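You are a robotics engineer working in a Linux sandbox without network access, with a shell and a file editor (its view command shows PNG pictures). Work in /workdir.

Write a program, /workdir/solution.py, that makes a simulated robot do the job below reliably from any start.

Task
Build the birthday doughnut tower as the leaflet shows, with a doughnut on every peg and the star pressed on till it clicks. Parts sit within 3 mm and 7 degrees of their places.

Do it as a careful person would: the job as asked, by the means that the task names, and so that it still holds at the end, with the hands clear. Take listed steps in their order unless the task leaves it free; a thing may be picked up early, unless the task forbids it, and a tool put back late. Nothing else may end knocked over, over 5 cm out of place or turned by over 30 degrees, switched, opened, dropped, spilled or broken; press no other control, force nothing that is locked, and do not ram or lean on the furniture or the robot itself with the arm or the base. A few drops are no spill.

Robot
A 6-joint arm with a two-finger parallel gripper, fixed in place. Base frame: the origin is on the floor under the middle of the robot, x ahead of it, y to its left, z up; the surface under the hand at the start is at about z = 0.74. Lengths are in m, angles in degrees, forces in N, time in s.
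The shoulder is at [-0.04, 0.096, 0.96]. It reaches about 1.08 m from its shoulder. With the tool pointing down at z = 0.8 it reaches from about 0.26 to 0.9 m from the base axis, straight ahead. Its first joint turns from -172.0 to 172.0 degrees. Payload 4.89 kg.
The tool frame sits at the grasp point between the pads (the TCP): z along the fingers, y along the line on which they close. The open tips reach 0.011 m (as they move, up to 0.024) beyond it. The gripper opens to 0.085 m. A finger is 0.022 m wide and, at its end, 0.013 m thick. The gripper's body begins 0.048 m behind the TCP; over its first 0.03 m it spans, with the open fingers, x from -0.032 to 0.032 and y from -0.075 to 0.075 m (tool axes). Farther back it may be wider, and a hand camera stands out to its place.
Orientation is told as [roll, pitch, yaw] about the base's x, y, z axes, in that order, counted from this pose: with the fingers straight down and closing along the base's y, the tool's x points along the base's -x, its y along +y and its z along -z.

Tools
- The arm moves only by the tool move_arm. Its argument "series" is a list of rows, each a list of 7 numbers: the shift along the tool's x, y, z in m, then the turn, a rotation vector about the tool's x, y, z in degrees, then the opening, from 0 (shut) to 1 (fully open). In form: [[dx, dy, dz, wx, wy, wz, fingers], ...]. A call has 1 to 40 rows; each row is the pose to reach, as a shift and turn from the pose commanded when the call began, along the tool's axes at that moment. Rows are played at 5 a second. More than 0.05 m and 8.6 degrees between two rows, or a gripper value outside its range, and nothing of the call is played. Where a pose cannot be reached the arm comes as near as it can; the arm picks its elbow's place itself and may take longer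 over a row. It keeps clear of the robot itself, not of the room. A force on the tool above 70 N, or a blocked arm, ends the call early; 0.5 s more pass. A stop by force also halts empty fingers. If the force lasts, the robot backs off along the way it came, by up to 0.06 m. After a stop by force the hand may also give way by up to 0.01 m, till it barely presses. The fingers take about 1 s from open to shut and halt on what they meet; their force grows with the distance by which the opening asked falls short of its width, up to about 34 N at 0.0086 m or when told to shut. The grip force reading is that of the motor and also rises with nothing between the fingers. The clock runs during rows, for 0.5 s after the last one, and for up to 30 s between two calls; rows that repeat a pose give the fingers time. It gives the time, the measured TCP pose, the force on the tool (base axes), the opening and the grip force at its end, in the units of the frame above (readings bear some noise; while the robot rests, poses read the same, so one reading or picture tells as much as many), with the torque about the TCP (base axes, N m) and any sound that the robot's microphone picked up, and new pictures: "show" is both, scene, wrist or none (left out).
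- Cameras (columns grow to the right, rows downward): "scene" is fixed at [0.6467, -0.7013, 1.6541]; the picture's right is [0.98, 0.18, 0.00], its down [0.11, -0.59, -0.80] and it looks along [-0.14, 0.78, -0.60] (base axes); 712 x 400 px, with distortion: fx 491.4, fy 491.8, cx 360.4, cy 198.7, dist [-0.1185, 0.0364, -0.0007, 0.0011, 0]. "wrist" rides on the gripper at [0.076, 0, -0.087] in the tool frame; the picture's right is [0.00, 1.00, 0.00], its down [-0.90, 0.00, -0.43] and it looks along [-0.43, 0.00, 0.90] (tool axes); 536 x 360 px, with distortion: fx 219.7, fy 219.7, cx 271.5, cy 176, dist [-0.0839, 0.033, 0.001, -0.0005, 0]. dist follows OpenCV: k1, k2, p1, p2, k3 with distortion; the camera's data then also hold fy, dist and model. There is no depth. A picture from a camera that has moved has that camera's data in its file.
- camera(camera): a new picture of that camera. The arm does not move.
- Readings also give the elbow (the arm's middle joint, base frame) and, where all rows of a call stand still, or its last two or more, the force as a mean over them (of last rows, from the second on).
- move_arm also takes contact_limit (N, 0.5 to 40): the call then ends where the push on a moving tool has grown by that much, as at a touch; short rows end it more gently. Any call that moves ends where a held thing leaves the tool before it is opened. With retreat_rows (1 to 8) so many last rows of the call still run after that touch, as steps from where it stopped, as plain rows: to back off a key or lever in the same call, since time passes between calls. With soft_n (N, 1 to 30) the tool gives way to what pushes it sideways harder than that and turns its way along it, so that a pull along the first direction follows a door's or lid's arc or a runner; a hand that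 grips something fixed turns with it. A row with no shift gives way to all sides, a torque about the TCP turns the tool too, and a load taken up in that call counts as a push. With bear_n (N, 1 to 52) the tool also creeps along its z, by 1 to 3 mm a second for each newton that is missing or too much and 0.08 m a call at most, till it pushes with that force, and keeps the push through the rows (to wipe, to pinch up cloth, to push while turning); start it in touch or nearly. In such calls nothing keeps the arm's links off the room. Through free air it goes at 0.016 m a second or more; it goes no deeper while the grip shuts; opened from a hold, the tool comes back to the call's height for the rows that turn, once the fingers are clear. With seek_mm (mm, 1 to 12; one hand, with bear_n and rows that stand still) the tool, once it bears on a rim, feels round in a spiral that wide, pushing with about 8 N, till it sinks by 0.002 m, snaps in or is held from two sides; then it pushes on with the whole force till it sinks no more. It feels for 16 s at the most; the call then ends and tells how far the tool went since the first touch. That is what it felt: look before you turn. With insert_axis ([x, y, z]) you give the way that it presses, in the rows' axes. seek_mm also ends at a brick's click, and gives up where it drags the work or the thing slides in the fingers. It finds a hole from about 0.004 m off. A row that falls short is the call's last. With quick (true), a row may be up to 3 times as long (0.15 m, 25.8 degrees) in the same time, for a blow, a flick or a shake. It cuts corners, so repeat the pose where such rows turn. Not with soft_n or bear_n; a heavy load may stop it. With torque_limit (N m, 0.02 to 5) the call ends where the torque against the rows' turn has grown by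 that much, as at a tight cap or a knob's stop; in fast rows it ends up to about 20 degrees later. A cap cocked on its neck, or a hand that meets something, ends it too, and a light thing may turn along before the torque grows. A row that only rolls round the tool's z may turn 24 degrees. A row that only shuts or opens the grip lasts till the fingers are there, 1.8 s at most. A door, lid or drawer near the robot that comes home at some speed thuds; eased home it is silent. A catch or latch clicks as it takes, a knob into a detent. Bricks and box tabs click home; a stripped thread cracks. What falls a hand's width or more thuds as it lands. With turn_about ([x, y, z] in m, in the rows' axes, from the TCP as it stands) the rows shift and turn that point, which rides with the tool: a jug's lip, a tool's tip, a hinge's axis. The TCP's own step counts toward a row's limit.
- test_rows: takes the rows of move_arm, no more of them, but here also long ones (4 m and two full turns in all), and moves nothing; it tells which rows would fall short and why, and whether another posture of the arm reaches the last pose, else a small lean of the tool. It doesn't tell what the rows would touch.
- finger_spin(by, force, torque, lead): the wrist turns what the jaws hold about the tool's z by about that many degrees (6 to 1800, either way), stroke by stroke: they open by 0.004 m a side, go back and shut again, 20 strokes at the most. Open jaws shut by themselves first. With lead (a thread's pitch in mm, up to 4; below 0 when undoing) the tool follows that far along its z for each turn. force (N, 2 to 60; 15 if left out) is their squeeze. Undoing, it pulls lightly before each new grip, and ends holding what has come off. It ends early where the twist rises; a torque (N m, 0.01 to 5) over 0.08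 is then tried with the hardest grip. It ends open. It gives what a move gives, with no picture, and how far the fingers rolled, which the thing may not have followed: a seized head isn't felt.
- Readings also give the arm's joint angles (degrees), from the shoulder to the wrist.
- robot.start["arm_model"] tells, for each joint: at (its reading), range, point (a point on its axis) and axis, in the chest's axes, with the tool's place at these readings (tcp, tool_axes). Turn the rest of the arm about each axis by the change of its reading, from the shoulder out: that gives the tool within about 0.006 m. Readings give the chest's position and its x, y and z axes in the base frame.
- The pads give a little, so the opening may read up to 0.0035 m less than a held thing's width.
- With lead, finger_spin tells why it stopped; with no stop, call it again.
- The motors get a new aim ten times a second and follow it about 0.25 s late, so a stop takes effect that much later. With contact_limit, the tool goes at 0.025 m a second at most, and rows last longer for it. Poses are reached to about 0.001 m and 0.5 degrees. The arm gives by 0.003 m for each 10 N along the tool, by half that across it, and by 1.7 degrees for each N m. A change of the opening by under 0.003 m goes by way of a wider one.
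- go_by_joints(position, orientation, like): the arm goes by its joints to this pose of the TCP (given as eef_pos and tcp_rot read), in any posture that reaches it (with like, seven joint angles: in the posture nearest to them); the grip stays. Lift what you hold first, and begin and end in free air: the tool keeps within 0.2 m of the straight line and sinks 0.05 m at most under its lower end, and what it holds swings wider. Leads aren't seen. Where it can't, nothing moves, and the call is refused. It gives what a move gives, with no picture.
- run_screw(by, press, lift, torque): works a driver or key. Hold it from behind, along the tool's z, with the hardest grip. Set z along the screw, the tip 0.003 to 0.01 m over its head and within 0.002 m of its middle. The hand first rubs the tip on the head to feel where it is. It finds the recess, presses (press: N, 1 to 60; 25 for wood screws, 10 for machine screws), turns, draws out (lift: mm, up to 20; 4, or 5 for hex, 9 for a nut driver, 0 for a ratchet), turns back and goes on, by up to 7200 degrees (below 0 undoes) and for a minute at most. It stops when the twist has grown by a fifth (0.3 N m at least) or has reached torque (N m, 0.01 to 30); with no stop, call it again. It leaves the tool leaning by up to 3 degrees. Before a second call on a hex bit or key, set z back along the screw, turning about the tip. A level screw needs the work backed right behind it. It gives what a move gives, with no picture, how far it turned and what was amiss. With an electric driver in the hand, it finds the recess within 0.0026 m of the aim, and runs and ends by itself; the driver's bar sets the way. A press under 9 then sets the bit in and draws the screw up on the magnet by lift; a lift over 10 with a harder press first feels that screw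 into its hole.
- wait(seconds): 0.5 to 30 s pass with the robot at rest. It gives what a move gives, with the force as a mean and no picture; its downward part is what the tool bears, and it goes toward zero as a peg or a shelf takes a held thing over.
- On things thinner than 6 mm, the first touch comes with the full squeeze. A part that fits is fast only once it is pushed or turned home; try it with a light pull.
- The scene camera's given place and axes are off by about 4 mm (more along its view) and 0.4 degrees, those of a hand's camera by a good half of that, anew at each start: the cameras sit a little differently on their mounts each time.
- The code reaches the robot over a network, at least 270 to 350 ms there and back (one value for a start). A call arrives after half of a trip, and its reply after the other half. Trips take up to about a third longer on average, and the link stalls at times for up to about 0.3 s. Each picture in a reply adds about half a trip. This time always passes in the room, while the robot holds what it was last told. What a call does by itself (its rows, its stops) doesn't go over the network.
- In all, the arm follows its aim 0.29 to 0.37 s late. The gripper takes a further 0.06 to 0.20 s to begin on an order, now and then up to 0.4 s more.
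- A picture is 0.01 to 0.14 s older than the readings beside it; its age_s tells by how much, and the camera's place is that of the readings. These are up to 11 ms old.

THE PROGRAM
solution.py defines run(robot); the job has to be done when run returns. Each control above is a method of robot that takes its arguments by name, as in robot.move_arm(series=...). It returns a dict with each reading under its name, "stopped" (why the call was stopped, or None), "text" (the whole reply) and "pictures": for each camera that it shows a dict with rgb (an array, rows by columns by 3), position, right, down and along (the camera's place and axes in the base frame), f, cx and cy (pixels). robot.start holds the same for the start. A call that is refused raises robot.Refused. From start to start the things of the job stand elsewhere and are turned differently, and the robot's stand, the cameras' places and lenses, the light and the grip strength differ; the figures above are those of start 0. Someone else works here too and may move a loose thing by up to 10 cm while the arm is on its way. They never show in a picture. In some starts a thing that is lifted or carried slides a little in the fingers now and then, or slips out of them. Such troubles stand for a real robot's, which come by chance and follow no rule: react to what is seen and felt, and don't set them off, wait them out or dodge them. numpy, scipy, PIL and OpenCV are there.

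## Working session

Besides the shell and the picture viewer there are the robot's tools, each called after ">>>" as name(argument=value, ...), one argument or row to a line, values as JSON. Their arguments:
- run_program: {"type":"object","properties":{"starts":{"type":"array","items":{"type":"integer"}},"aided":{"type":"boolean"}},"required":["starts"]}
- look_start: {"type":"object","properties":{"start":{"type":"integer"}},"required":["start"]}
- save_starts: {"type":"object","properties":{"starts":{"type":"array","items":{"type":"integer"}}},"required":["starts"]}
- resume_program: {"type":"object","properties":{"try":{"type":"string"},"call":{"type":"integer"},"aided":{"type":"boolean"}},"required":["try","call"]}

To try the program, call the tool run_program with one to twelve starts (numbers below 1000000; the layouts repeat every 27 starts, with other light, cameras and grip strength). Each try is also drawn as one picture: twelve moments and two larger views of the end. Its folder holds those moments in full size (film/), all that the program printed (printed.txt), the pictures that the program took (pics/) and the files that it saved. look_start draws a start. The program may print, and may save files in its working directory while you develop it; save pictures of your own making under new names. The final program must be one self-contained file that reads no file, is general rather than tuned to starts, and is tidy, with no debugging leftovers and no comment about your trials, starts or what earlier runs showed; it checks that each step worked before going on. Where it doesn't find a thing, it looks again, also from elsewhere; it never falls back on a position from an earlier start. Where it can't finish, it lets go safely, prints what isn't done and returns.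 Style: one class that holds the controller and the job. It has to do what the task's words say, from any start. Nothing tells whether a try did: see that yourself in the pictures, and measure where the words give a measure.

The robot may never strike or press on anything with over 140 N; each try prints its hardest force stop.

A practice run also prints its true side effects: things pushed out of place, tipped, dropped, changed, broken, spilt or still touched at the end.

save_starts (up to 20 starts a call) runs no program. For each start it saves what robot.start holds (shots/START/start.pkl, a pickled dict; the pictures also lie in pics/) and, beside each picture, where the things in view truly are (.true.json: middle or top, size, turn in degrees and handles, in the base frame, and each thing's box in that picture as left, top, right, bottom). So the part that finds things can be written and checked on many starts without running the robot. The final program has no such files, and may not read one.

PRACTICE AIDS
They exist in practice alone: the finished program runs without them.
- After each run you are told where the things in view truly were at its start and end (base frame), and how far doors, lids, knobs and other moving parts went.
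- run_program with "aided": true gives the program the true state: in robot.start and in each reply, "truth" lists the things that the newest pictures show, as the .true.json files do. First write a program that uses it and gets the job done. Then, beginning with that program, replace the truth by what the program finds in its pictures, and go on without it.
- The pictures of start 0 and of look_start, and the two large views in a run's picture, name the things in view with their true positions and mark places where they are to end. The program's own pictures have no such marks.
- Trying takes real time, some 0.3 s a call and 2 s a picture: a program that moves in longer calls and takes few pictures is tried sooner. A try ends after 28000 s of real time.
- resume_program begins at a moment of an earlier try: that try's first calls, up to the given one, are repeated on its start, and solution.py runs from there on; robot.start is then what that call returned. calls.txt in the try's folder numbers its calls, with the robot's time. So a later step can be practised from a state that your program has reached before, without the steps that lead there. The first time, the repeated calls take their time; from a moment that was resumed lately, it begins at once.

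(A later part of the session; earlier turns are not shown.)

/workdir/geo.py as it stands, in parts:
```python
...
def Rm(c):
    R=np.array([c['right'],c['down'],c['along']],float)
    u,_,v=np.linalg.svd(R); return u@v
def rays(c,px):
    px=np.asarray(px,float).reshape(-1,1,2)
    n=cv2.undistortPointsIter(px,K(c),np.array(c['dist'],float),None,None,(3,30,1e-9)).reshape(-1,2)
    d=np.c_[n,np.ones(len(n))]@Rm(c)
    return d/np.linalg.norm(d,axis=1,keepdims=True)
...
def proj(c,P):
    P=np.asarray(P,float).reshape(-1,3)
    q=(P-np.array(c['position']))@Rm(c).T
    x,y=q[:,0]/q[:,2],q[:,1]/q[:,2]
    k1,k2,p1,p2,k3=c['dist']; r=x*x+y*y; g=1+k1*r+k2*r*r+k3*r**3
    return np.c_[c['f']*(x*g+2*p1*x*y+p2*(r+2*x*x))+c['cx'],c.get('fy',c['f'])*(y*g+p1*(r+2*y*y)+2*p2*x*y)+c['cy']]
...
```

View /workdir/v/a.png

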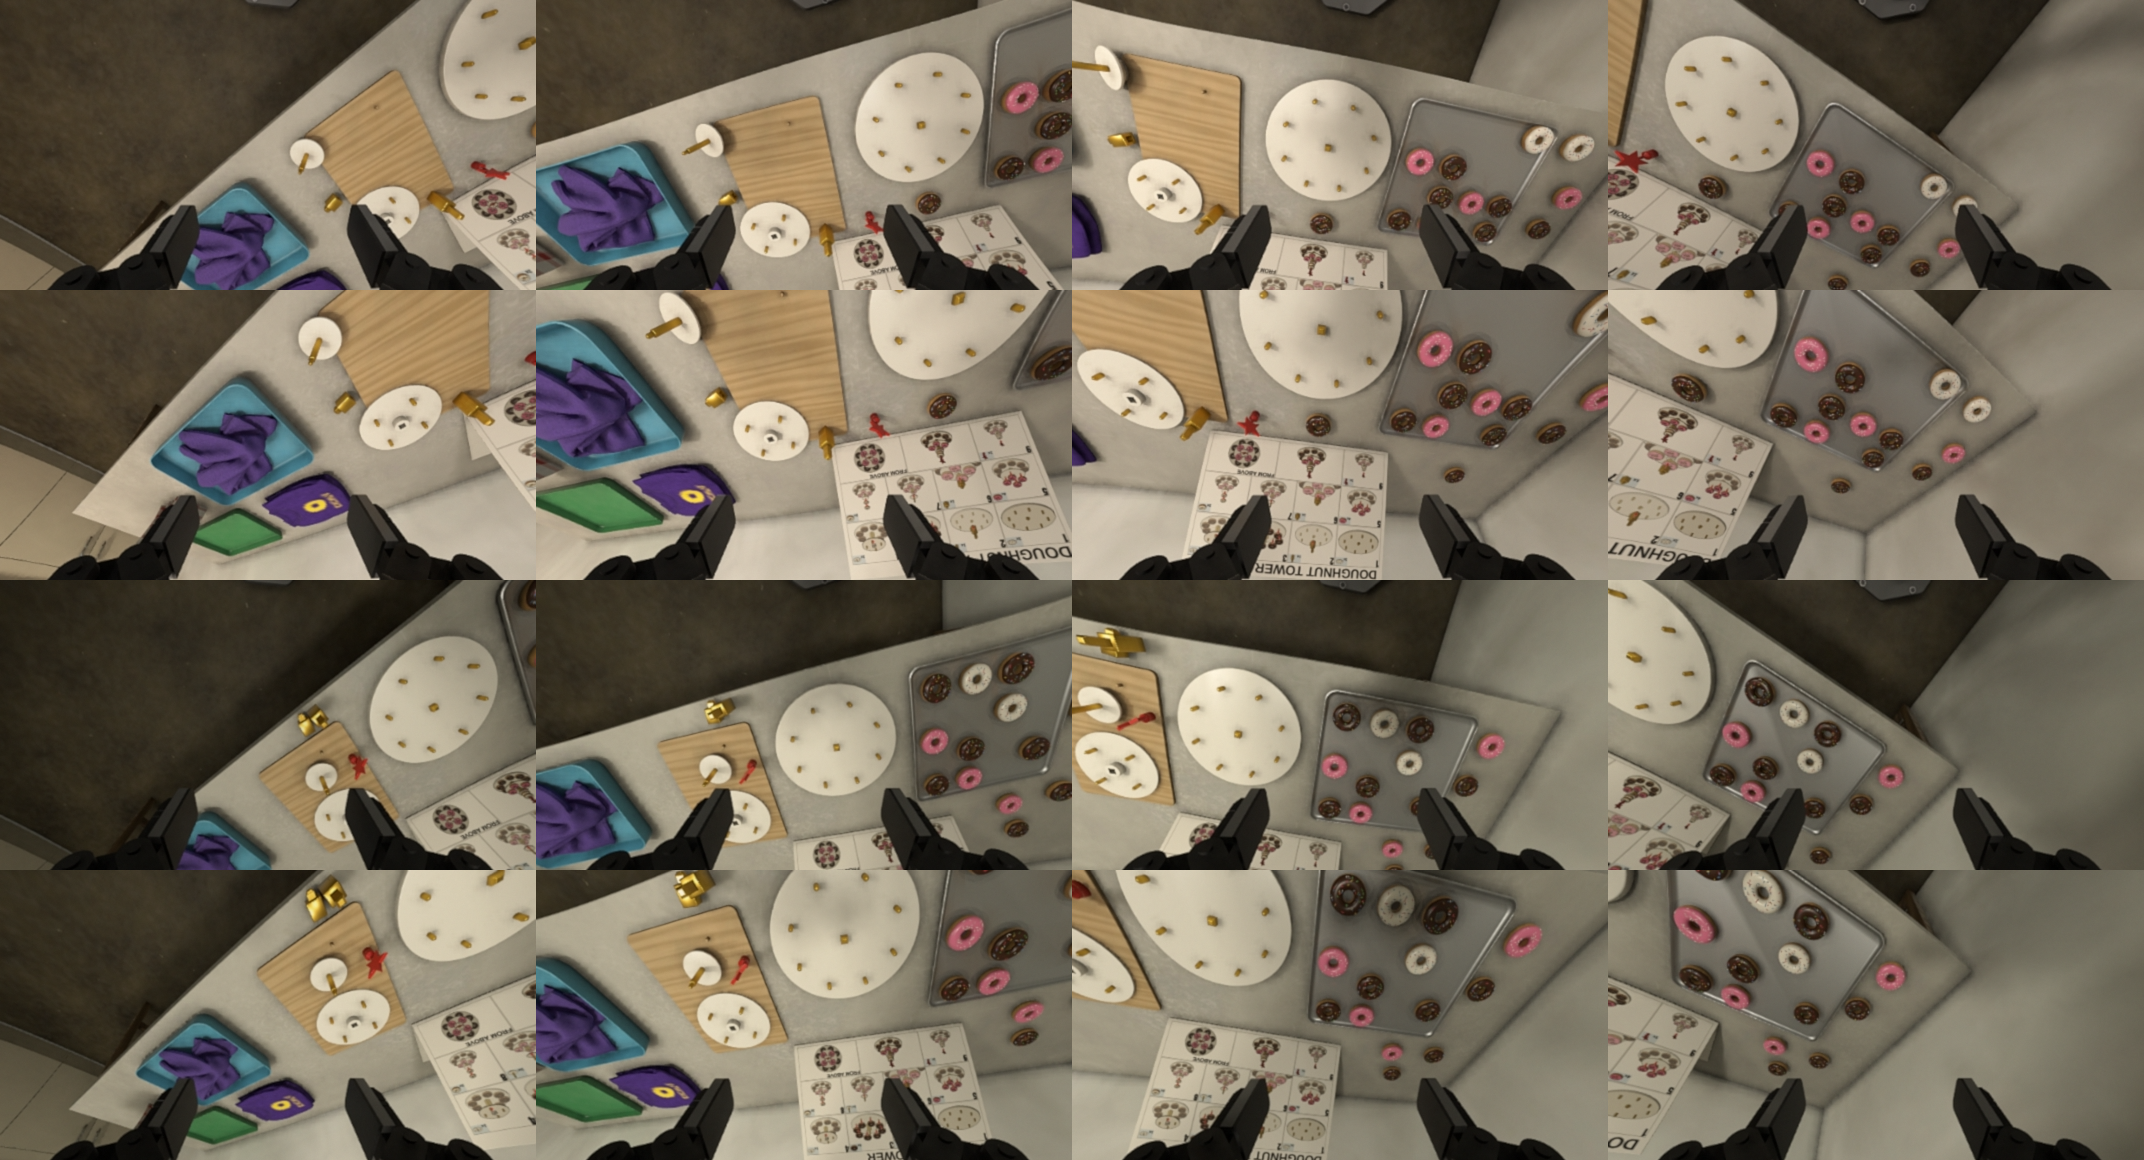

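```bash
cd /workdir; cat > meas.py <<'E'
from geo import *
from scipy.optimize import least_squares
from scipy.spatial.transform import Rotation as Rot
from scipy.ndimage import map_coordinates
L3=pickle.load(open('runs/003_start0/log.pkl','rb'));L4=pickle.load(open('runs/004_start0/log.pkl','rb'));L5=pickle.load(open('runs/005_start0/log.pkl','rb'))
W=lambda o:o['pictures']['wrist']
def rev(n,rings,at=(0,0)):
    a=np.radians(45+np.arange(n)*360/n);k=2**.5 if n==4 else 1
    return np.array([[at[0]+k*r*np.cos(t),at[1]+k*r*np.sin(t),z] for r,z in rings for t in a])/1000
def pegs(n,R,a0,r,z0,z1,z2,r2): return [('gold',rev(20,[(r,z0),(r,z1),(r2,z2)],(R*np.cos(np.radians(a0+k*360/n)),R*np.sin(np.radians(a0+k*360/n))))) for k in range(n)]
def star(q):
    ro,ri,zc,t,r,h1,h2,rs=q
    out=[('red',rev(24,[(r,0),(r,h1),(rs,h2)])),('red',rev(12,[(rs,h2),(rs,zc)]))]
    for k in range(5):
        a=np.radians(k*72+np.array([0,-36,36,0]));rr=np.array([ro,ri,ri,0])
        out.append(('red',np.array([[x*np.sin(b),y,zc+x*np.cos(b)] for x,b in zip(rr,a) for y in(-t,t)])/1000))
    return out
M={'base':(lambda q:[('white',rev(96,[(q[0],0),(q[0],q[1])]))]+pegs(8,q[2],22.5,q[3],q[1],q[4],q[5],q[6])+[('gold',rev(4,[(q[7],q[1]),(q[7],q[8]),(q[10],q[9])]))],[124,16,92,4,31,36,2,6,24,29,3],[.402,.399,.74,50],[L4[i] for i in range(7)]+L3[12:16]),
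'long':(lambda q:[('gold',rev(4,[(q[0],0),(q[0],q[1])])),('gold',rev(4,[(q[2],q[1]),(q[2],q[3]),(q[5],q[4])]))],[12,52,6,82,87,3],[.563,.484,.74,-82],[L3[16],L3[17],L4[7],L4[6]]),
'short':(lambda q:[('gold',rev(4,[(q[0],0),(q[0],q[1])])),('gold',rev(4,[(q[2],q[1]),(q[2],q[3]),(q[5],q[4])]))],[12,31,6,38,43,3],[.524,.519,.74,168],[L3[16],L3[17],L4[7]]),
'middle':(lambda q:[('white',rev(64,[(q[0],q[1]-1),(q[0],q[1])]))]+pegs(4,q[2],45,q[3],q[1],q[4],q[5],q[6]),[83,6,50,4,21,26,2],[.667,.309,.749,-145],[L3[18],L3[19],L4[8],L4[9]]),
'top':(lambda q:[('white',rev(48,[(q[0],q[1]-1),(q[0],q[1])])),('gold',rev(20,[(q[2],q[1]),(q[2],q[3])])),('gold',rev(20,[(q[4],q[3]),(q[4],q[5]),(q[7],q[6])]))],[34,19,5,69,3,77,79,2],[.656,.058,.74,0],[L3[20],L3[21]]+L5[:3]),
'star':(star,[26,11,46,3,9,16,20,2.5],[.506,.127,.749,-129],[L3[22],L3[23]]+L5[3:6])}
def cam(c,e):
    c=dict(c);R=Rm(c);c['position']=c['position']+e[:3]/1000@R;R2=Rot.from_rotvec(np.radians(e[3:6])).as_matrix().T@R
    c['right'],c['down'],c['along']=R2;return c
def place(P,x): return P@Rot.from_euler('z',x[3],degrees=True).as_matrix().T+x[:3]/1000
FE={'gold':[1/3,0,-1],'white':[0,0,1],'red':[.5,-1,0]}
def contour(S,x,c):
    px=[proj(c,place(P,x)).astype(np.float32) for _,P in S];H=[cv2.convexHull(p,returnPoints=False).ravel() for p in px];out=[]
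    for k,(pt,P) in enumerate(S):
        h=H[k];p=px[k];ctr=p[h].mean(0);acc=0
        for a,b in zip(h,np.roll(h,-1)):
            d=p[b]-p[a];l=np.linalg.norm(d)
            if l<1e-6: continue
            n=np.array([d[1],-d[0]])/l;n*=np.sign(n@(p[a]-ctr));st=2 if pt!='white' else 6
            for s in np.arange(acc,l,st):
                q=p[a]+d*s/l
                if not(4<q[0]<531 and 4<q[1]<355) or (q[1]>208 and not(205<q[0]<335 and q[1]<300)):continue
                if any(j!=k and not(S[j][0]=='white') and cv2.pointPolygonTest(px[j][H[j]],(float(q[0]),float(q[1])),True)>-1.5 for j in range(len(S))):continue
                out.append((k,a,b,s/l,q,n,pt))
            acc=(acc-l)%st
    return out
def run(name,e,freecam,draw=False):
    f,q,x,V=M[name];q=np.array(q,float);x=np.array(x,float);x[:3]*=1000;x0=x.copy();V=[W(o) for o in V];e0=e.copy()
    for rng in (6,4,3,2,2):
        S=f(q);obs=[]
        off=np.cumsum([0]+[len(P) for _,P in S])
        for c0 in V:
            c=cam(c0,e);C=contour(S,x,c);im=c0['rgb'].astype(float)
            ia,ib,u,T,N=[],[],[],[],[]
            for k,a,b,s,p,n,pt in C:
                t=np.arange(-rng,rng+.01,.25);g=im@FE[pt] if 0 else None
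                P=p+np.r_[t-.75,t+.75][:,None]*n
                v=sum(w*map_coordinates(im[...,i],P.T[::-1],order=1) for i,w in enumerate(FE[pt]) if w);g=v[:len(t)]-v[len(t):]
                j=g.argmax()
                if 0<j<len(t)-1 and g[j]>8:
                    w=np.clip(g-.7*g[j],0,None)*(abs(t-t[j])<1.3)
                    ia.append(off[k]+a);ib.append(off[k]+b);u.append(s);T.append(p+n*(w@t/w.sum()));N.append(n)
            obs.append((c0,np.array(ia),np.array(ib),np.array(u)[:,None],np.array(T),np.array(N)))
        def res(v):
            P=place(np.vstack([p for _,p in f(v[10:])]),v[:4]);r=[]
            for c0,a,b,u,T,N in obs: r.append(((proj(cam(c0,v[4:10]),P[a]*(1-u)+P[b]*u)-T)*N).sum(1))
            return np.r_[np.concatenate(r),(v[2]-x0[2])*100,(v[4:10]-e0)*(.01 if freecam else 100),(v[10:]-M[name][1])*.05,(v[3]-x0[3])*.01]
        s=least_squares(res,np.r_[x,e,q],loss='soft_l1',f_scale=.3,max_nfev=15);x,e,q=s.x[:4],s.x[4:10],s.x[10:]
    print(name,'pose',x.round(2),'cam',e.round(2),'shape',q.round(1),'med res',np.median(abs(s.fun)).round(2))
    return e
if __name__=='__main__':
    e=run('base',np.zeros(6),True)
    for n in ('long','short','middle','top','star'): run(n,e,False)
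    np.save('e0.npy',e)
E
time python3 meas.py
```

```text
base pose [401.19 399.64 740.    49.65] cam [ 3.08 -2.25  4.08  0.08 -0.15 -0.11] shape [123.   16.   90.    4.   31.5  35.5   2.1   5.8  25.6  30.    3.2] med res 0.13
long pose [562.35 484.71 740.   -81.28] cam [ 3.08 -2.25  4.08  0.09 -0.15 -0.11] shape [11.4 51.7  5.8 82.9 86.9  3.5] med res 0.12
short pose [523.53 520.   740.   169.37] cam [ 3.08 -2.25  4.08  0.09 -0.15 -0.11] shape [11.2 29.6  5.6 39.4 43.1  3.3] med res 0.19
middle pose [ 666.26  309.74  749.   -145.26] cam [ 3.08 -2.25  4.08  0.07 -0.15 -0.11] shape [82.6  6.2 53.   4.  21.8 25.9  1.9] med res 0.17
top pose [655.84  58.91 740.     1.79] cam [ 3.08 -2.25  4.08  0.08 -0.15 -0.11] shape [33.6 18.2  5.  67.8  3.1 76.6 78.3  2.4] med res 0.12
star pose [ 505.93  128.05  749.   -129.21] cam [ 3.08 -2.25  4.08  0.08 -0.16 -0.11] shape [25.3 10.7 46.   2.8  8.7 17.8 23.2  2.8] med res 0.15
real	0m33.262s
user	0m20.321s
sys	0m9.715s
```

```bash
cd /workdir
cat > t2.py <<'E'
from meas import *
e=np.load('e0.npy')
# doughnut profile from the pink one at .247,.549 / .194,.706 and tray rim
import meas
meas.FE['pink']=[1,-.3,-.9]
M['pink']=(lambda q:[('pink',rev(48,[(q[0],0),(q[1],3),(q[2],7),(q[3],12),(q[4],17),(q[5],21),(q[6],23)]))],[23,26.5,28,28,26.5,22.5,18],[.194,.706,.744,0],[L3[24],L3[25],L4[3],L4[4]])
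run('pink',e,False)
M['pink']=M['pink'][:2]+([.247,.549,.744,0],[L5[6],L4[0],L4[1],L4[6],L3[13]])
run('pink',e,False)
tiles=[]
for s in (11,20,8,13):
    L=pickle.load(open(f'runs/006_start{s}/log.pkl','rb'))['log']
    U,V=np.meshgrid(np.arange(-.75,.7,.0017),np.arange(1.2,.35,-.0017))
    P=np.c_[(U+V).ravel()*.7071,(V-U).ravel()*.7071,np.full(U.size,.755)]
    acc=0;ws=1e-9
    for o in L[:8]:
        c=W(o);px=proj(c,P).reshape(*U.shape,2).astype(np.float32);d=P-c['position'];r=np.linalg.norm(d,axis=1)
        m=np.ones((360,536),np.float32);m[205:,130:200]=0;m[205:,340:410]=0;m[245:]=0
        w=cv2.remap(m,px[...,0],px[...,1],1)*((d@c['along']>0.05)*(abs(d[:,2])/r)**8).reshape(U.shape)
        acc=acc+cv2.remap(c['rgb'],px[...,0],px[...,1],1)*w[...,None];ws=ws+w[...,None]
    tiles.append((acc/ws)[...,::-1].astype(np.uint8))
cv2.imwrite('v/a.png',np.vstack([np.hstack(tiles[:2]),np.hstack(tiles[2:])]))
# tray rim: profile across front rim for side view and top view
c=cam(W(L5[7]),e);im=c['rgb'].astype(float).mean(2)
print('side cam',c['position'],[(r,int(im[r,250:290].mean())) for r in range(140,180)])
for r in (160,165,170,173):
    d=rays(c,[[270,r]])[0];o=c['position'];print(r,[(z,round((o+d*(z-o[2])/d[2])[:2].sum()*.7071,4)) for z in (.74,.745,.75,.755)],d.round(3))
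E
python3 t2.py | sed 's/np.float64//g'
```

```text
Traceback (most recent call last):
  File "/workdir/t2.py", line 7, in <module>
    run('pink',e,False)
    ~~~^^^^^^^^^^^^^^^^
  File "/workdir/meas.py", line 65, in run
    s=least_squares(res,np.r_[x,e,q],loss='soft_l1',f_scale=.3,max_nfev=15);x,e,q=s.x[:4],s.x[4:10],s.x[10:]
  File "/workdir/meas.py", line 63, in res
    for c0,a,b,u,T,N in obs: r.append(((proj(cam(c0,v[4:10]),P[a]*(1-u)+P[b]*u)-T)*N).sum(1))
                                                             ~^^^
IndexError: arrays used as indices must be of integer (or boolean) type
```

View /workdir/v/a.png

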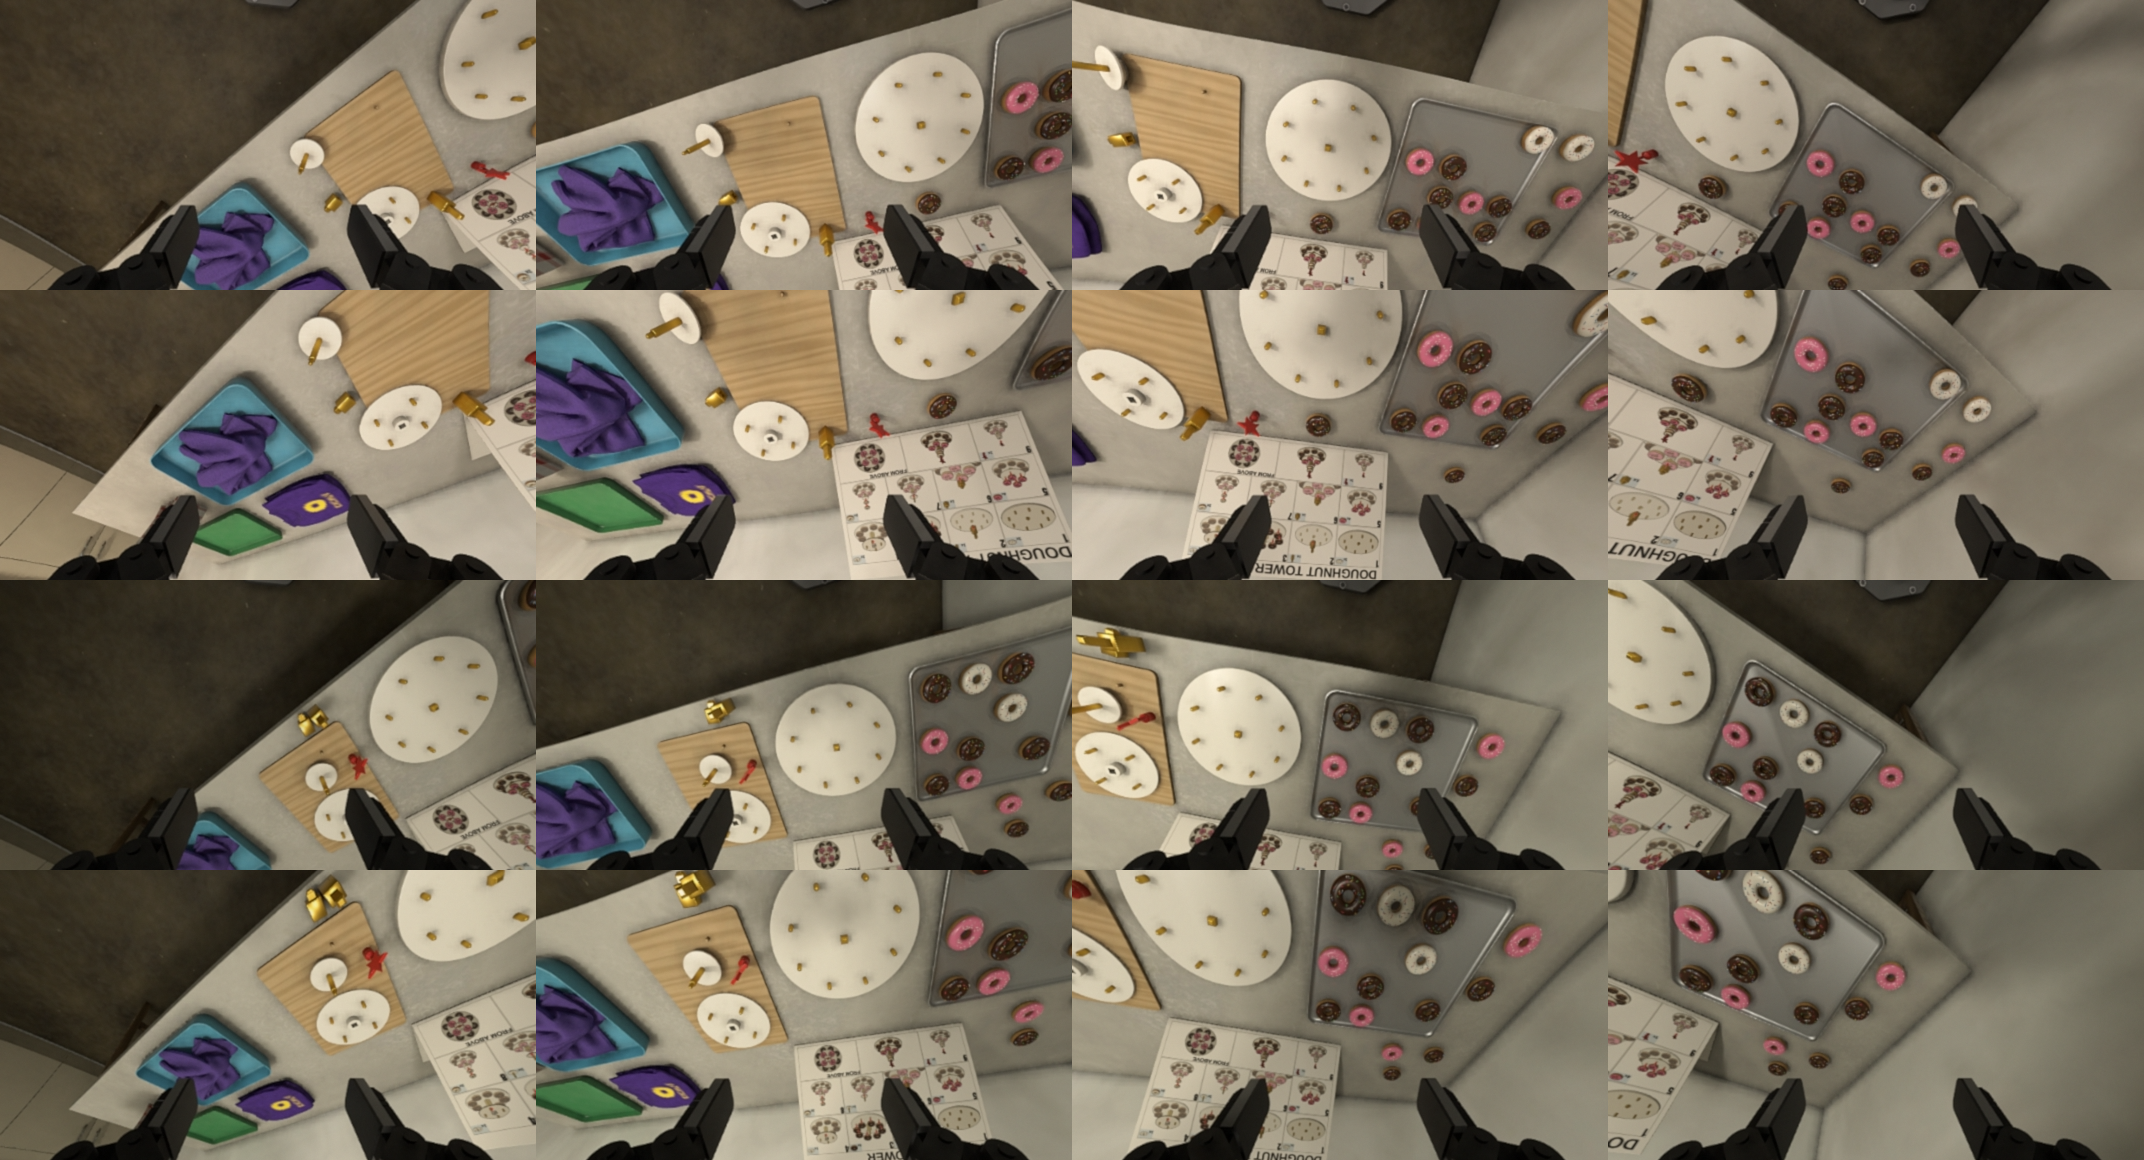

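```bash
cd /workdir; ls; echo ----; cat geo.py; echo ----; cat exp_head.py
```

```text
e0.npy
exp_head.py
geo.py
meas.py
pics
runs
shots
solution.py
start0
t1.py
t2.py
v
----
import numpy as np, cv2, pickle, json
def K(c): return np.array([[c['f'],0,c['cx']],[0,c.get('fy',c['f']),c['cy']],[0,0,1.]])
def Rm(c):
    R=np.array([c['right'],c['down'],c['along']],float)
    u,_,v=np.linalg.svd(R); return u@v
def rays(c,px):
    px=np.asarray(px,float).reshape(-1,1,2)
    n=cv2.undistortPointsIter(px,K(c),np.array(c['dist'],float),None,None,(3,30,1e-9)).reshape(-1,2)
    d=np.c_[n,np.ones(len(n))]@Rm(c)
    return d/np.linalg.norm(d,axis=1,keepdims=True)
def onz(c,px,z):
    d=rays(c,px); p=np.array(c['position'])
    return p+d*((z-p[2])/d[:,2])[:,None]
def proj(c,P):
    P=np.asarray(P,float).reshape(-1,3)
    q=(P-np.array(c['position']))@Rm(c).T
    x,y=q[:,0]/q[:,2],q[:,1]/q[:,2]
    k1,k2,p1,p2,k3=c['dist']; r=x*x+y*y; g=1+k1*r+k2*r*r+k3*r**3
    return np.c_[c['f']*(x*g+2*p1*x*y+p2*(r+2*x*x))+c['cx'],c.get('fy',c['f'])*(y*g+p1*(r+2*y*y)+2*p2*x*y)+c['cy']]
def tri(obs):
    A=np.zeros((3,3));b=np.zeros(3)
    for c,px in obs:
        d=rays(c,px)[0];M=np.eye(3)-np.outer(d,d);A+=M;b+=M@np.array(c['position'])
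    return np.linalg.solve(A,b)
def start(i): return pickle.load(open(f'/workdir/shots/{i}/start.pkl','rb'))
def truth(i):
    T={}
    for c in ['scene','wrist']:
        for t in json.load(open(f'/workdir/shots/{i}/pics/000_{c}.true.json'))['things']:
            T[(t['name'],tuple(t['centre']))]=t
    return list(T.values())
----
import numpy as np, pickle
from scipy.spatial.transform import Rotation as Rot
D=np.diag([-1.,1,-1])
def wrap(a,p=360): return (a+p/2)%p-p/2
def rz(a): return Rot.from_euler('z',a,degrees=True).as_matrix()
def ori(yaw,tilt=0,roll=0):
    return rz(yaw)@Rot.from_euler('y',-tilt,degrees=True).as_matrix()@Rot.from_euler('x',roll,degrees=True).as_matrix()@D
def swing(R):
    z=-R[:,2]; ax=np.cross([0,0,1.],z); n=np.linalg.norm(ax)
    v=ax/n*np.arctan2(n,z[2]) if n>1e-9 else np.zeros(3)
    T=Rot.from_rotvec(v).as_matrix().T@R@D
    return v,np.degrees(np.arctan2(T[1,0],T[0,0]))
def az(p): return np.degrees(np.arctan2(p[1],p[0]-.06)-np.arcsin(.134/np.hypot(p[1],p[0]-.06)))
class C:
    def __init__(s,robot):
        s.r=robot; s.g=1.; s.log=[]; s.take(robot.start)
    def take(s,o):
        s.last=o; s.p=np.array(o['eef_pos']); s.R=Rot.from_euler('xyz',o['tcp_rot'],degrees=True).as_matrix()@D
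    def go(s,p,R=None,g=None,show=None,step=.045,hold=1,**k):
        p=np.array(p,float); R=s.R if R is None else R
        g=s.g if g is None else g
        v0,y0=swing(s.R); v1,y1=swing(R)
        y0=az(s.p)+wrap(y0-az(s.p)); y1=az(p)+wrap(y1-az(p))
        if abs(y1-y0)>150:
            s.go((s.p+p)/2,Rot.from_rotvec((v0+v1)/2).as_matrix()@rz((y0+y1)/2)@D,g)
            return s.go(p,R,g,show,step,hold,**k)
        n=int(max(1,np.ceil(np.linalg.norm(p-s.p)/step),np.ceil((abs(y1-y0)+np.degrees(np.linalg.norm(v1-v0)))/8)))
        rows=[]
        for i in range(1,n+1):
            u=i/n; Ri=Rot.from_rotvec(v0+(v1-v0)*u).as_matrix()@rz(y0+(y1-y0)*u)@D
            rows.append([*map(float,s.R.T@(p-s.p)*u),*map(float,Rot.from_matrix(s.R.T@Ri).as_rotvec(degrees=True)),float(g)])
        rows+=[rows[-1]]*hold
        if show:k['show']=show
        o=s.r.move_arm(series=rows,**k); s.g=g; s.take(o)
        extra={a:b for a,b in o.items() if a not in ('stopped','text','t','eef_pos','tcp_rot','wrist_force','ft_torque','width','grip_force','joint angles','elbow',"joints allow a turn about the tool's z of",'chest position','chest axes','pictures','truth')}
        print(np.round(p,4),o['t'],'err',np.round((s.p-p)*1000,1),np.round(Rot.from_matrix(s.R@R.T).as_rotvec(degrees=True),1),'F',o['wrist_force'],o['width'],o['grip_force'],o['stopped'] or '',extra or '')
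        if show: s.log.append(o)
        return o
    def fine(s,p,R,n=4):
        for i in range(n):
            if i and np.linalg.norm(s.p-p)<.0003: break
            s.go(p,R)
    def grip(s,w,show=None):
        o=s.r.move_arm(series=[[0,0,0,0,0,0,w/.085]]*2,**({'show':show} if show else {})); s.g=w/.085; s.take(o)
        print('grip',w,o['t'],o['width'],o['grip_force'],o['wrist_force'],o['eef_pos'])
        if show: s.log.append(o)
    def look(s,t,yaw,tilt,dist,off=0):
        R=ori(yaw,tilt); a=np.radians(25.5-off)
        ax=R@np.array([-np.sin(a),0,np.cos(a)])
        return s.go(np.array(t)-ax*dist-R@np.array([.076,0,-.087]),R,show='wrist',hold=2)
```

```bash
cd /workdir; cat meas.py; echo ----; cat t2.py; echo ----; cat solution.py | tail -80; ls runs; ls runs/006_start1
```

```text
from geo import *
from scipy.optimize import least_squares
from scipy.spatial.transform import Rotation as Rot
from scipy.ndimage import map_coordinates
L3=pickle.load(open('runs/003_start0/log.pkl','rb'));L4=pickle.load(open('runs/004_start0/log.pkl','rb'));L5=pickle.load(open('runs/005_start0/log.pkl','rb'))
W=lambda o:o['pictures']['wrist']
def rev(n,rings,at=(0,0)):
    a=np.radians(45+np.arange(n)*360/n);k=2**.5 if n==4 else 1
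    return np.array([[at[0]+k*r*np.cos(t),at[1]+k*r*np.sin(t),z] for r,z in rings for t in a])/1000
def pegs(n,R,a0,r,z0,z1,z2,r2): return [('gold',rev(20,[(r,z0),(r,z1),(r2,z2)],(R*np.cos(np.radians(a0+k*360/n)),R*np.sin(np.radians(a0+k*360/n))))) for k in range(n)]
def star(q):
    ro,ri,zc,t,r,h1,h2,rs=q
    out=[('red',rev(24,[(r,0),(r,h1),(rs,h2)])),('red',rev(12,[(rs,h2),(rs,zc)]))]
    for k in range(5):
        a=np.radians(k*72+np.array([0,-36,36,0]));rr=np.array([ro,ri,ri,0])
        out.append(('red',np.array([[x*np.sin(b),y,zc+x*np.cos(b)] for x,b in zip(rr,a) for y in(-t,t)])/1000))
    return out
M={'base':(lambda q:[('white',rev(96,[(q[0],0),(q[0],q[1])]))]+pegs(8,q[2],22.5,q[3],q[1],q[4],q[5],q[6])+[('gold',rev(4,[(q[7],q[1]),(q[7],q[8]),(q[10],q[9])]))],[124,16,92,4,31,36,2,6,24,29,3],[.402,.399,.74,50],[L4[i] for i in range(7)]+L3[12:16]),
'long':(lambda q:[('gold',rev(4,[(q[0],0),(q[0],q[1])])),('gold',rev(4,[(q[2],q[1]),(q[2],q[3]),(q[5],q[4])]))],[12,52,6,82,87,3],[.563,.484,.74,-82],[L3[16],L3[17],L4[7],L4[6]]),
'short':(lambda q:[('gold',rev(4,[(q[0],0),(q[0],q[1])])),('gold',rev(4,[(q[2],q[1]),(q[2],q[3]),(q[5],q[4])]))],[12,31,6,38,43,3],[.524,.519,.74,168],[L3[16],L3[17],L4[7]]),
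'middle':(lambda q:[('white',rev(64,[(q[0],q[1]-1),(q[0],q[1])]))]+pegs(4,q[2],45,q[3],q[1],q[4],q[5],q[6]),[83,6,50,4,21,26,2],[.667,.309,.749,-145],[L3[18],L3[19],L4[8],L4[9]]),
'top':(lambda q:[('white',rev(48,[(q[0],q[1]-1),(q[0],q[1])])),('gold',rev(20,[(q[2],q[1]),(q[2],q[3])])),('gold',rev(20,[(q[4],q[3]),(q[4],q[5]),(q[7],q[6])]))],[34,19,5,69,3,77,79,2],[.656,.058,.74,0],[L3[20],L3[21]]+L5[:3]),
'star':(star,[26,11,46,3,9,16,20,2.5],[.506,.127,.749,-129],[L3[22],L3[23]]+L5[3:6])}
def cam(c,e):
    c=dict(c);R=Rm(c);c['position']=c['position']+e[:3]/1000@R;R2=Rot.from_rotvec(np.radians(e[3:6])).as_matrix().T@R
    c['right'],c['down'],c['along']=R2;return c
def place(P,x): return P@Rot.from_euler('z',x[3],degrees=True).as_matrix().T+x[:3]/1000
FE={'gold':[1/3,0,-1],'white':[0,0,1],'red':[.5,-1,0]}
def contour(S,x,c):
    px=[proj(c,place(P,x)).astype(np.float32) for _,P in S];H=[cv2.convexHull(p,returnPoints=False).ravel() for p in px];out=[]
    for k,(pt,P) in enumerate(S):
        h=H[k];p=px[k];ctr=p[h].mean(0);acc=0
        for a,b in zip(h,np.roll(h,-1)):
            d=p[b]-p[a];l=np.linalg.norm(d)
            if l<1e-6: continue
            n=np.array([d[1],-d[0]])/l;n*=np.sign(n@(p[a]-ctr));st=2 if pt!='white' else 6
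            for s in np.arange(acc,l,st):
                q=p[a]+d*s/l
                if not(4<q[0]<531 and 4<q[1]<355) or (q[1]>208 and not(205<q[0]<335 and q[1]<300)):continue
                if any(j!=k and not(S[j][0]=='white') and cv2.pointPolygonTest(px[j][H[j]],(float(q[0]),float(q[1])),True)>-1.5 for j in range(len(S))):continue
                out.append((k,a,b,s/l,q,n,pt))
            acc=(acc-l)%st
    return out
def run(name,e,freecam,draw=False):
    f,q,x,V=M[name];q=np.array(q,float);x=np.array(x,float);x[:3]*=1000;x0=x.copy();V=[W(o) for o in V];e0=e.copy()
    for rng in (6,4,3,2,2):
        S=f(q);obs=[]
        off=np.cumsum([0]+[len(P) for _,P in S])
        for c0 in V:
            c=cam(c0,e);C=contour(S,x,c);im=c0['rgb'].astype(float)
            ia,ib,u,T,N=[],[],[],[],[]
            for k,a,b,s,p,n,pt in C:
                t=np.arange(-rng,rng+.01,.25);g=im@FE[pt] if 0 else None
                P=p+np.r_[t-.75,t+.75][:,None]*n
                v=sum(w*map_coordinates(im[...,i],P.T[::-1],order=1) for i,w in enumerate(FE[pt]) if w);g=v[:len(t)]-v[len(t):]
                j=g.argmax()
                if 0<j<len(t)-1 and g[j]>8:
                    w=np.clip(g-.7*g[j],0,None)*(abs(t-t[j])<1.3)
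                    ia.append(off[k]+a);ib.append(off[k]+b);u.append(s);T.append(p+n*(w@t/w.sum()));N.append(n)
            obs.append((c0,np.array(ia),np.array(ib),np.array(u)[:,None],np.array(T),np.array(N)))
        def res(v):
            P=place(np.vstack([p for _,p in f(v[10:])]),v[:4]);r=[]
            for c0,a,b,u,T,N in obs: r.append(((proj(cam(c0,v[4:10]),P[a]*(1-u)+P[b]*u)-T)*N).sum(1))
            return np.r_[np.concatenate(r),(v[2]-x0[2])*100,(v[4:10]-e0)*(.01 if freecam else 100),(v[10:]-M[name][1])*.05,(v[3]-x0[3])*.01]
        s=least_squares(res,np.r_[x,e,q],loss='soft_l1',f_scale=.3,max_nfev=15);x,e,q=s.x[:4],s.x[4:10],s.x[10:]
    print(name,'pose',x.round(2),'cam',e.round(2),'shape',q.round(1),'med res',np.median(abs(s.fun)).round(2))
    return e
if __name__=='__main__':
    e=run('base',np.zeros(6),True)
    for n in ('long','short','middle','top','star'): run(n,e,False)
    np.save('e0.npy',e)
----
from meas import *
e=np.load('e0.npy')
# doughnut profile from the pink one at .247,.549 / .194,.706 and tray rim
import meas
meas.FE['pink']=[1,-.3,-.9]
M['pink']=(lambda q:[('pink',rev(48,[(q[0],0),(q[1],3),(q[2],7),(q[3],12),(q[4],17),(q[5],21),(q[6],23)]))],[23,26.5,28,28,26.5,22.5,18],[.194,.706,.744,0],[L3[24],L3[25],L4[3],L4[4]])
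run('pink',e,False)
M['pink']=M['pink'][:2]+([.247,.549,.744,0],[L5[6],L4[0],L4[1],L4[6],L3[13]])
run('pink',e,False)
tiles=[]
for s in (11,20,8,13):
    L=pickle.load(open(f'runs/006_start{s}/log.pkl','rb'))['log']
    U,V=np.meshgrid(np.arange(-.75,.7,.0017),np.arange(1.2,.35,-.0017))
    P=np.c_[(U+V).ravel()*.7071,(V-U).ravel()*.7071,np.full(U.size,.755)]
    acc=0;ws=1e-9
    for o in L[:8]:
        c=W(o);px=proj(c,P).reshape(*U.shape,2).astype(np.float32);d=P-c['position'];r=np.linalg.norm(d,axis=1)
        m=np.ones((360,536),np.float32);m[205:,130:200]=0;m[205:,340:410]=0;m[245:]=0
        w=cv2.remap(m,px[...,0],px[...,1],1)*((d@c['along']>0.05)*(abs(d[:,2])/r)**8).reshape(U.shape)
        acc=acc+cv2.remap(c['rgb'],px[...,0],px[...,1],1)*w[...,None];ws=ws+w[...,None]
    tiles.append((acc/ws)[...,::-1].astype(np.uint8))
cv2.imwrite('v/a.png',np.vstack([np.hstack(tiles[:2]),np.hstack(tiles[2:])]))
# tray rim: profile across front rim for side view and top view
c=cam(W(L5[7]),e);im=c['rgb'].astype(float).mean(2)
print('side cam',c['position'],[(r,int(im[r,250:290].mean())) for r in range(140,180)])
for r in (160,165,170,173):
    d=rays(c,[[270,r]])[0];o=c['position'];print(r,[(z,round((o+d*(z-o[2])/d[2])[:2].sum()*.7071,4)) for z in (.74,.745,.75,.755)],d.round(3))
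----
import numpy as np, pickle
from scipy.spatial.transform import Rotation as Rot
D=np.diag([-1.,1,-1])
def wrap(a,p=360): return (a+p/2)%p-p/2
def rz(a): return Rot.from_euler('z',a,degrees=True).as_matrix()
def ori(yaw,tilt=0,roll=0):
    return rz(yaw)@Rot.from_euler('y',-tilt,degrees=True).as_matrix()@Rot.from_euler('x',roll,degrees=True).as_matrix()@D
def swing(R):
    z=-R[:,2]; ax=np.cross([0,0,1.],z); n=np.linalg.norm(ax)
    v=ax/n*np.arctan2(n,z[2]) if n>1e-9 else np.zeros(3)
    T=Rot.from_rotvec(v).as_matrix().T@R@D
    return v,np.degrees(np.arctan2(T[1,0],T[0,0]))
def az(p): return np.degrees(np.arctan2(p[1],p[0]-.06)-np.arcsin(.134/np.hypot(p[1],p[0]-.06)))
class C:
    def __init__(s,robot):
        s.r=robot; s.g=1.; s.log=[]; s.take(robot.start)
    def take(s,o):
        s.last=o; s.p=np.array(o['eef_pos']); s.R=Rot.from_euler('xyz',o['tcp_rot'],degrees=True).as_matrix()@D
    def go(s,p,R=None,g=None,show=None,step=.045,hold=1,**k):
        p=np.array(p,float); R=s.R if R is None else R
        g=s.g if g is None else g
        v0,y0=swing(s.R); v1,y1=swing(R)
        y0=az(s.p)+wrap(y0-az(s.p)); y1=az(p)+wrap(y1-az(p))
        if abs(y1-y0)>150:
            s.go((s.p+p)/2,Rot.from_rotvec((v0+v1)/2).as_matrix()@rz((y0+y1)/2)@D,g)
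            return s.go(p,R,g,show,step,hold,**k)
        n=int(max(1,np.ceil(np.linalg.norm(p-s.p)/step),np.ceil((abs(y1-y0)+np.degrees(np.linalg.norm(v1-v0)))/8)))
        rows=[]
        for i in range(1,n+1):
            u=i/n; Ri=Rot.from_rotvec(v0+(v1-v0)*u).as_matrix()@rz(y0+(y1-y0)*u)@D
            rows.append([*map(float,s.R.T@(p-s.p)*u),*map(float,Rot.from_matrix(s.R.T@Ri).as_rotvec(degrees=True)),float(g)])
        rows+=[rows[-1]]*hold
        if show:k['show']=show
        o=s.r.move_arm(series=rows,**k); s.g=g; s.take(o)
        extra={a:b for a,b in o.items() if a not in ('stopped','text','t','eef_pos','tcp_rot','wrist_force','ft_torque','width','grip_force','joint angles','elbow',"joints allow a turn about the tool's z of",'chest position','chest axes','pictures','truth')}
        if o["stopped"] or np.linalg.norm(s.p-p)>.005: print(np.round(p,4),o['t'],'err',np.round((s.p-p)*1000,1),np.round(Rot.from_matrix(s.R@R.T).as_rotvec(degrees=True),1),'F',o['wrist_force'],o['width'],o['grip_force'],o['stopped'] or '',extra or '')
        if show: s.log.append(o)
        return o
    def fine(s,p,R,n=4):
        for i in range(n):
            if i and np.linalg.norm(s.p-p)<.0003: break
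            s.go(p,R)
    def grip(s,w,show=None):
        o=s.r.move_arm(series=[[0,0,0,0,0,0,w/.085]]*2,**({'show':show} if show else {})); s.g=w/.085; s.take(o)
        print('grip',w,o['t'],o['width'],o['grip_force'],o['wrist_force'],o['eef_pos'])
        if show: s.log.append(o)
    def look(s,t,yaw,tilt,dist,off=0):
        R=ori(yaw,tilt); a=np.radians(25.5-off)
        ax=R@np.array([-np.sin(a),0,np.cos(a)])
        return s.go(np.array(t)-ax*dist-R@np.array([.076,0,-.087]),R,show='wrist',hold=2)
def run(robot):
    c=C(robot)
    T={t['name']:t for t in robot.start['truth']}
    def pol(a,r,z): return [.06+r*np.cos(np.radians(a)),r*np.sin(np.radians(a)),z]
    c.go([*c.p[:2],1.08])
    for a in (5,30,55,80): c.go(pol(a,.52,1.08),ori(a),show='wrist',hold=2)
    for a in (80,55,30,5): c.go(pol(a,.58,1.08),ori(a,22),show='wrist',hold=2)
    b=np.array(T['round tower base']['centre'])
    c.go([*b[:2],1.0],ori(45))
    c.look(b,-50,0,.25,15); c.look(b,45,0,.25,15); c.look(b,140,0,.25,15); c.go([*b[:2],1.0],ori(45)); c.look(b,45,35,.22,8)
    for n in ('long pillar','short pillar','top plate','middle plate'):
        c.go([*c.p[:2],.95],ori(35))
        p=np.array(T[n]['centre'])
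        far=np.hypot(p[0]-.06,p[1])>.8
        c.go([p[0]-.04,p[1]-.04,.95],ori(35))
        c.look(p,0,15*far+5,.22,5); c.look(p,70,15*far+5,.22,5)
    c.go([*c.p[:2],1.0],ori(35))
    pickle.dump(dict(log=c.log,start=robot.start),open('log.pkl','wb'))
003_start0
004_start0
005_start0
006_start1
006_start11
006_start13
006_start18
006_start20
006_start24
006_start5
006_start8
calls.txt
film
film.png
log.pkl
pics
printed.txt
solution.py
```

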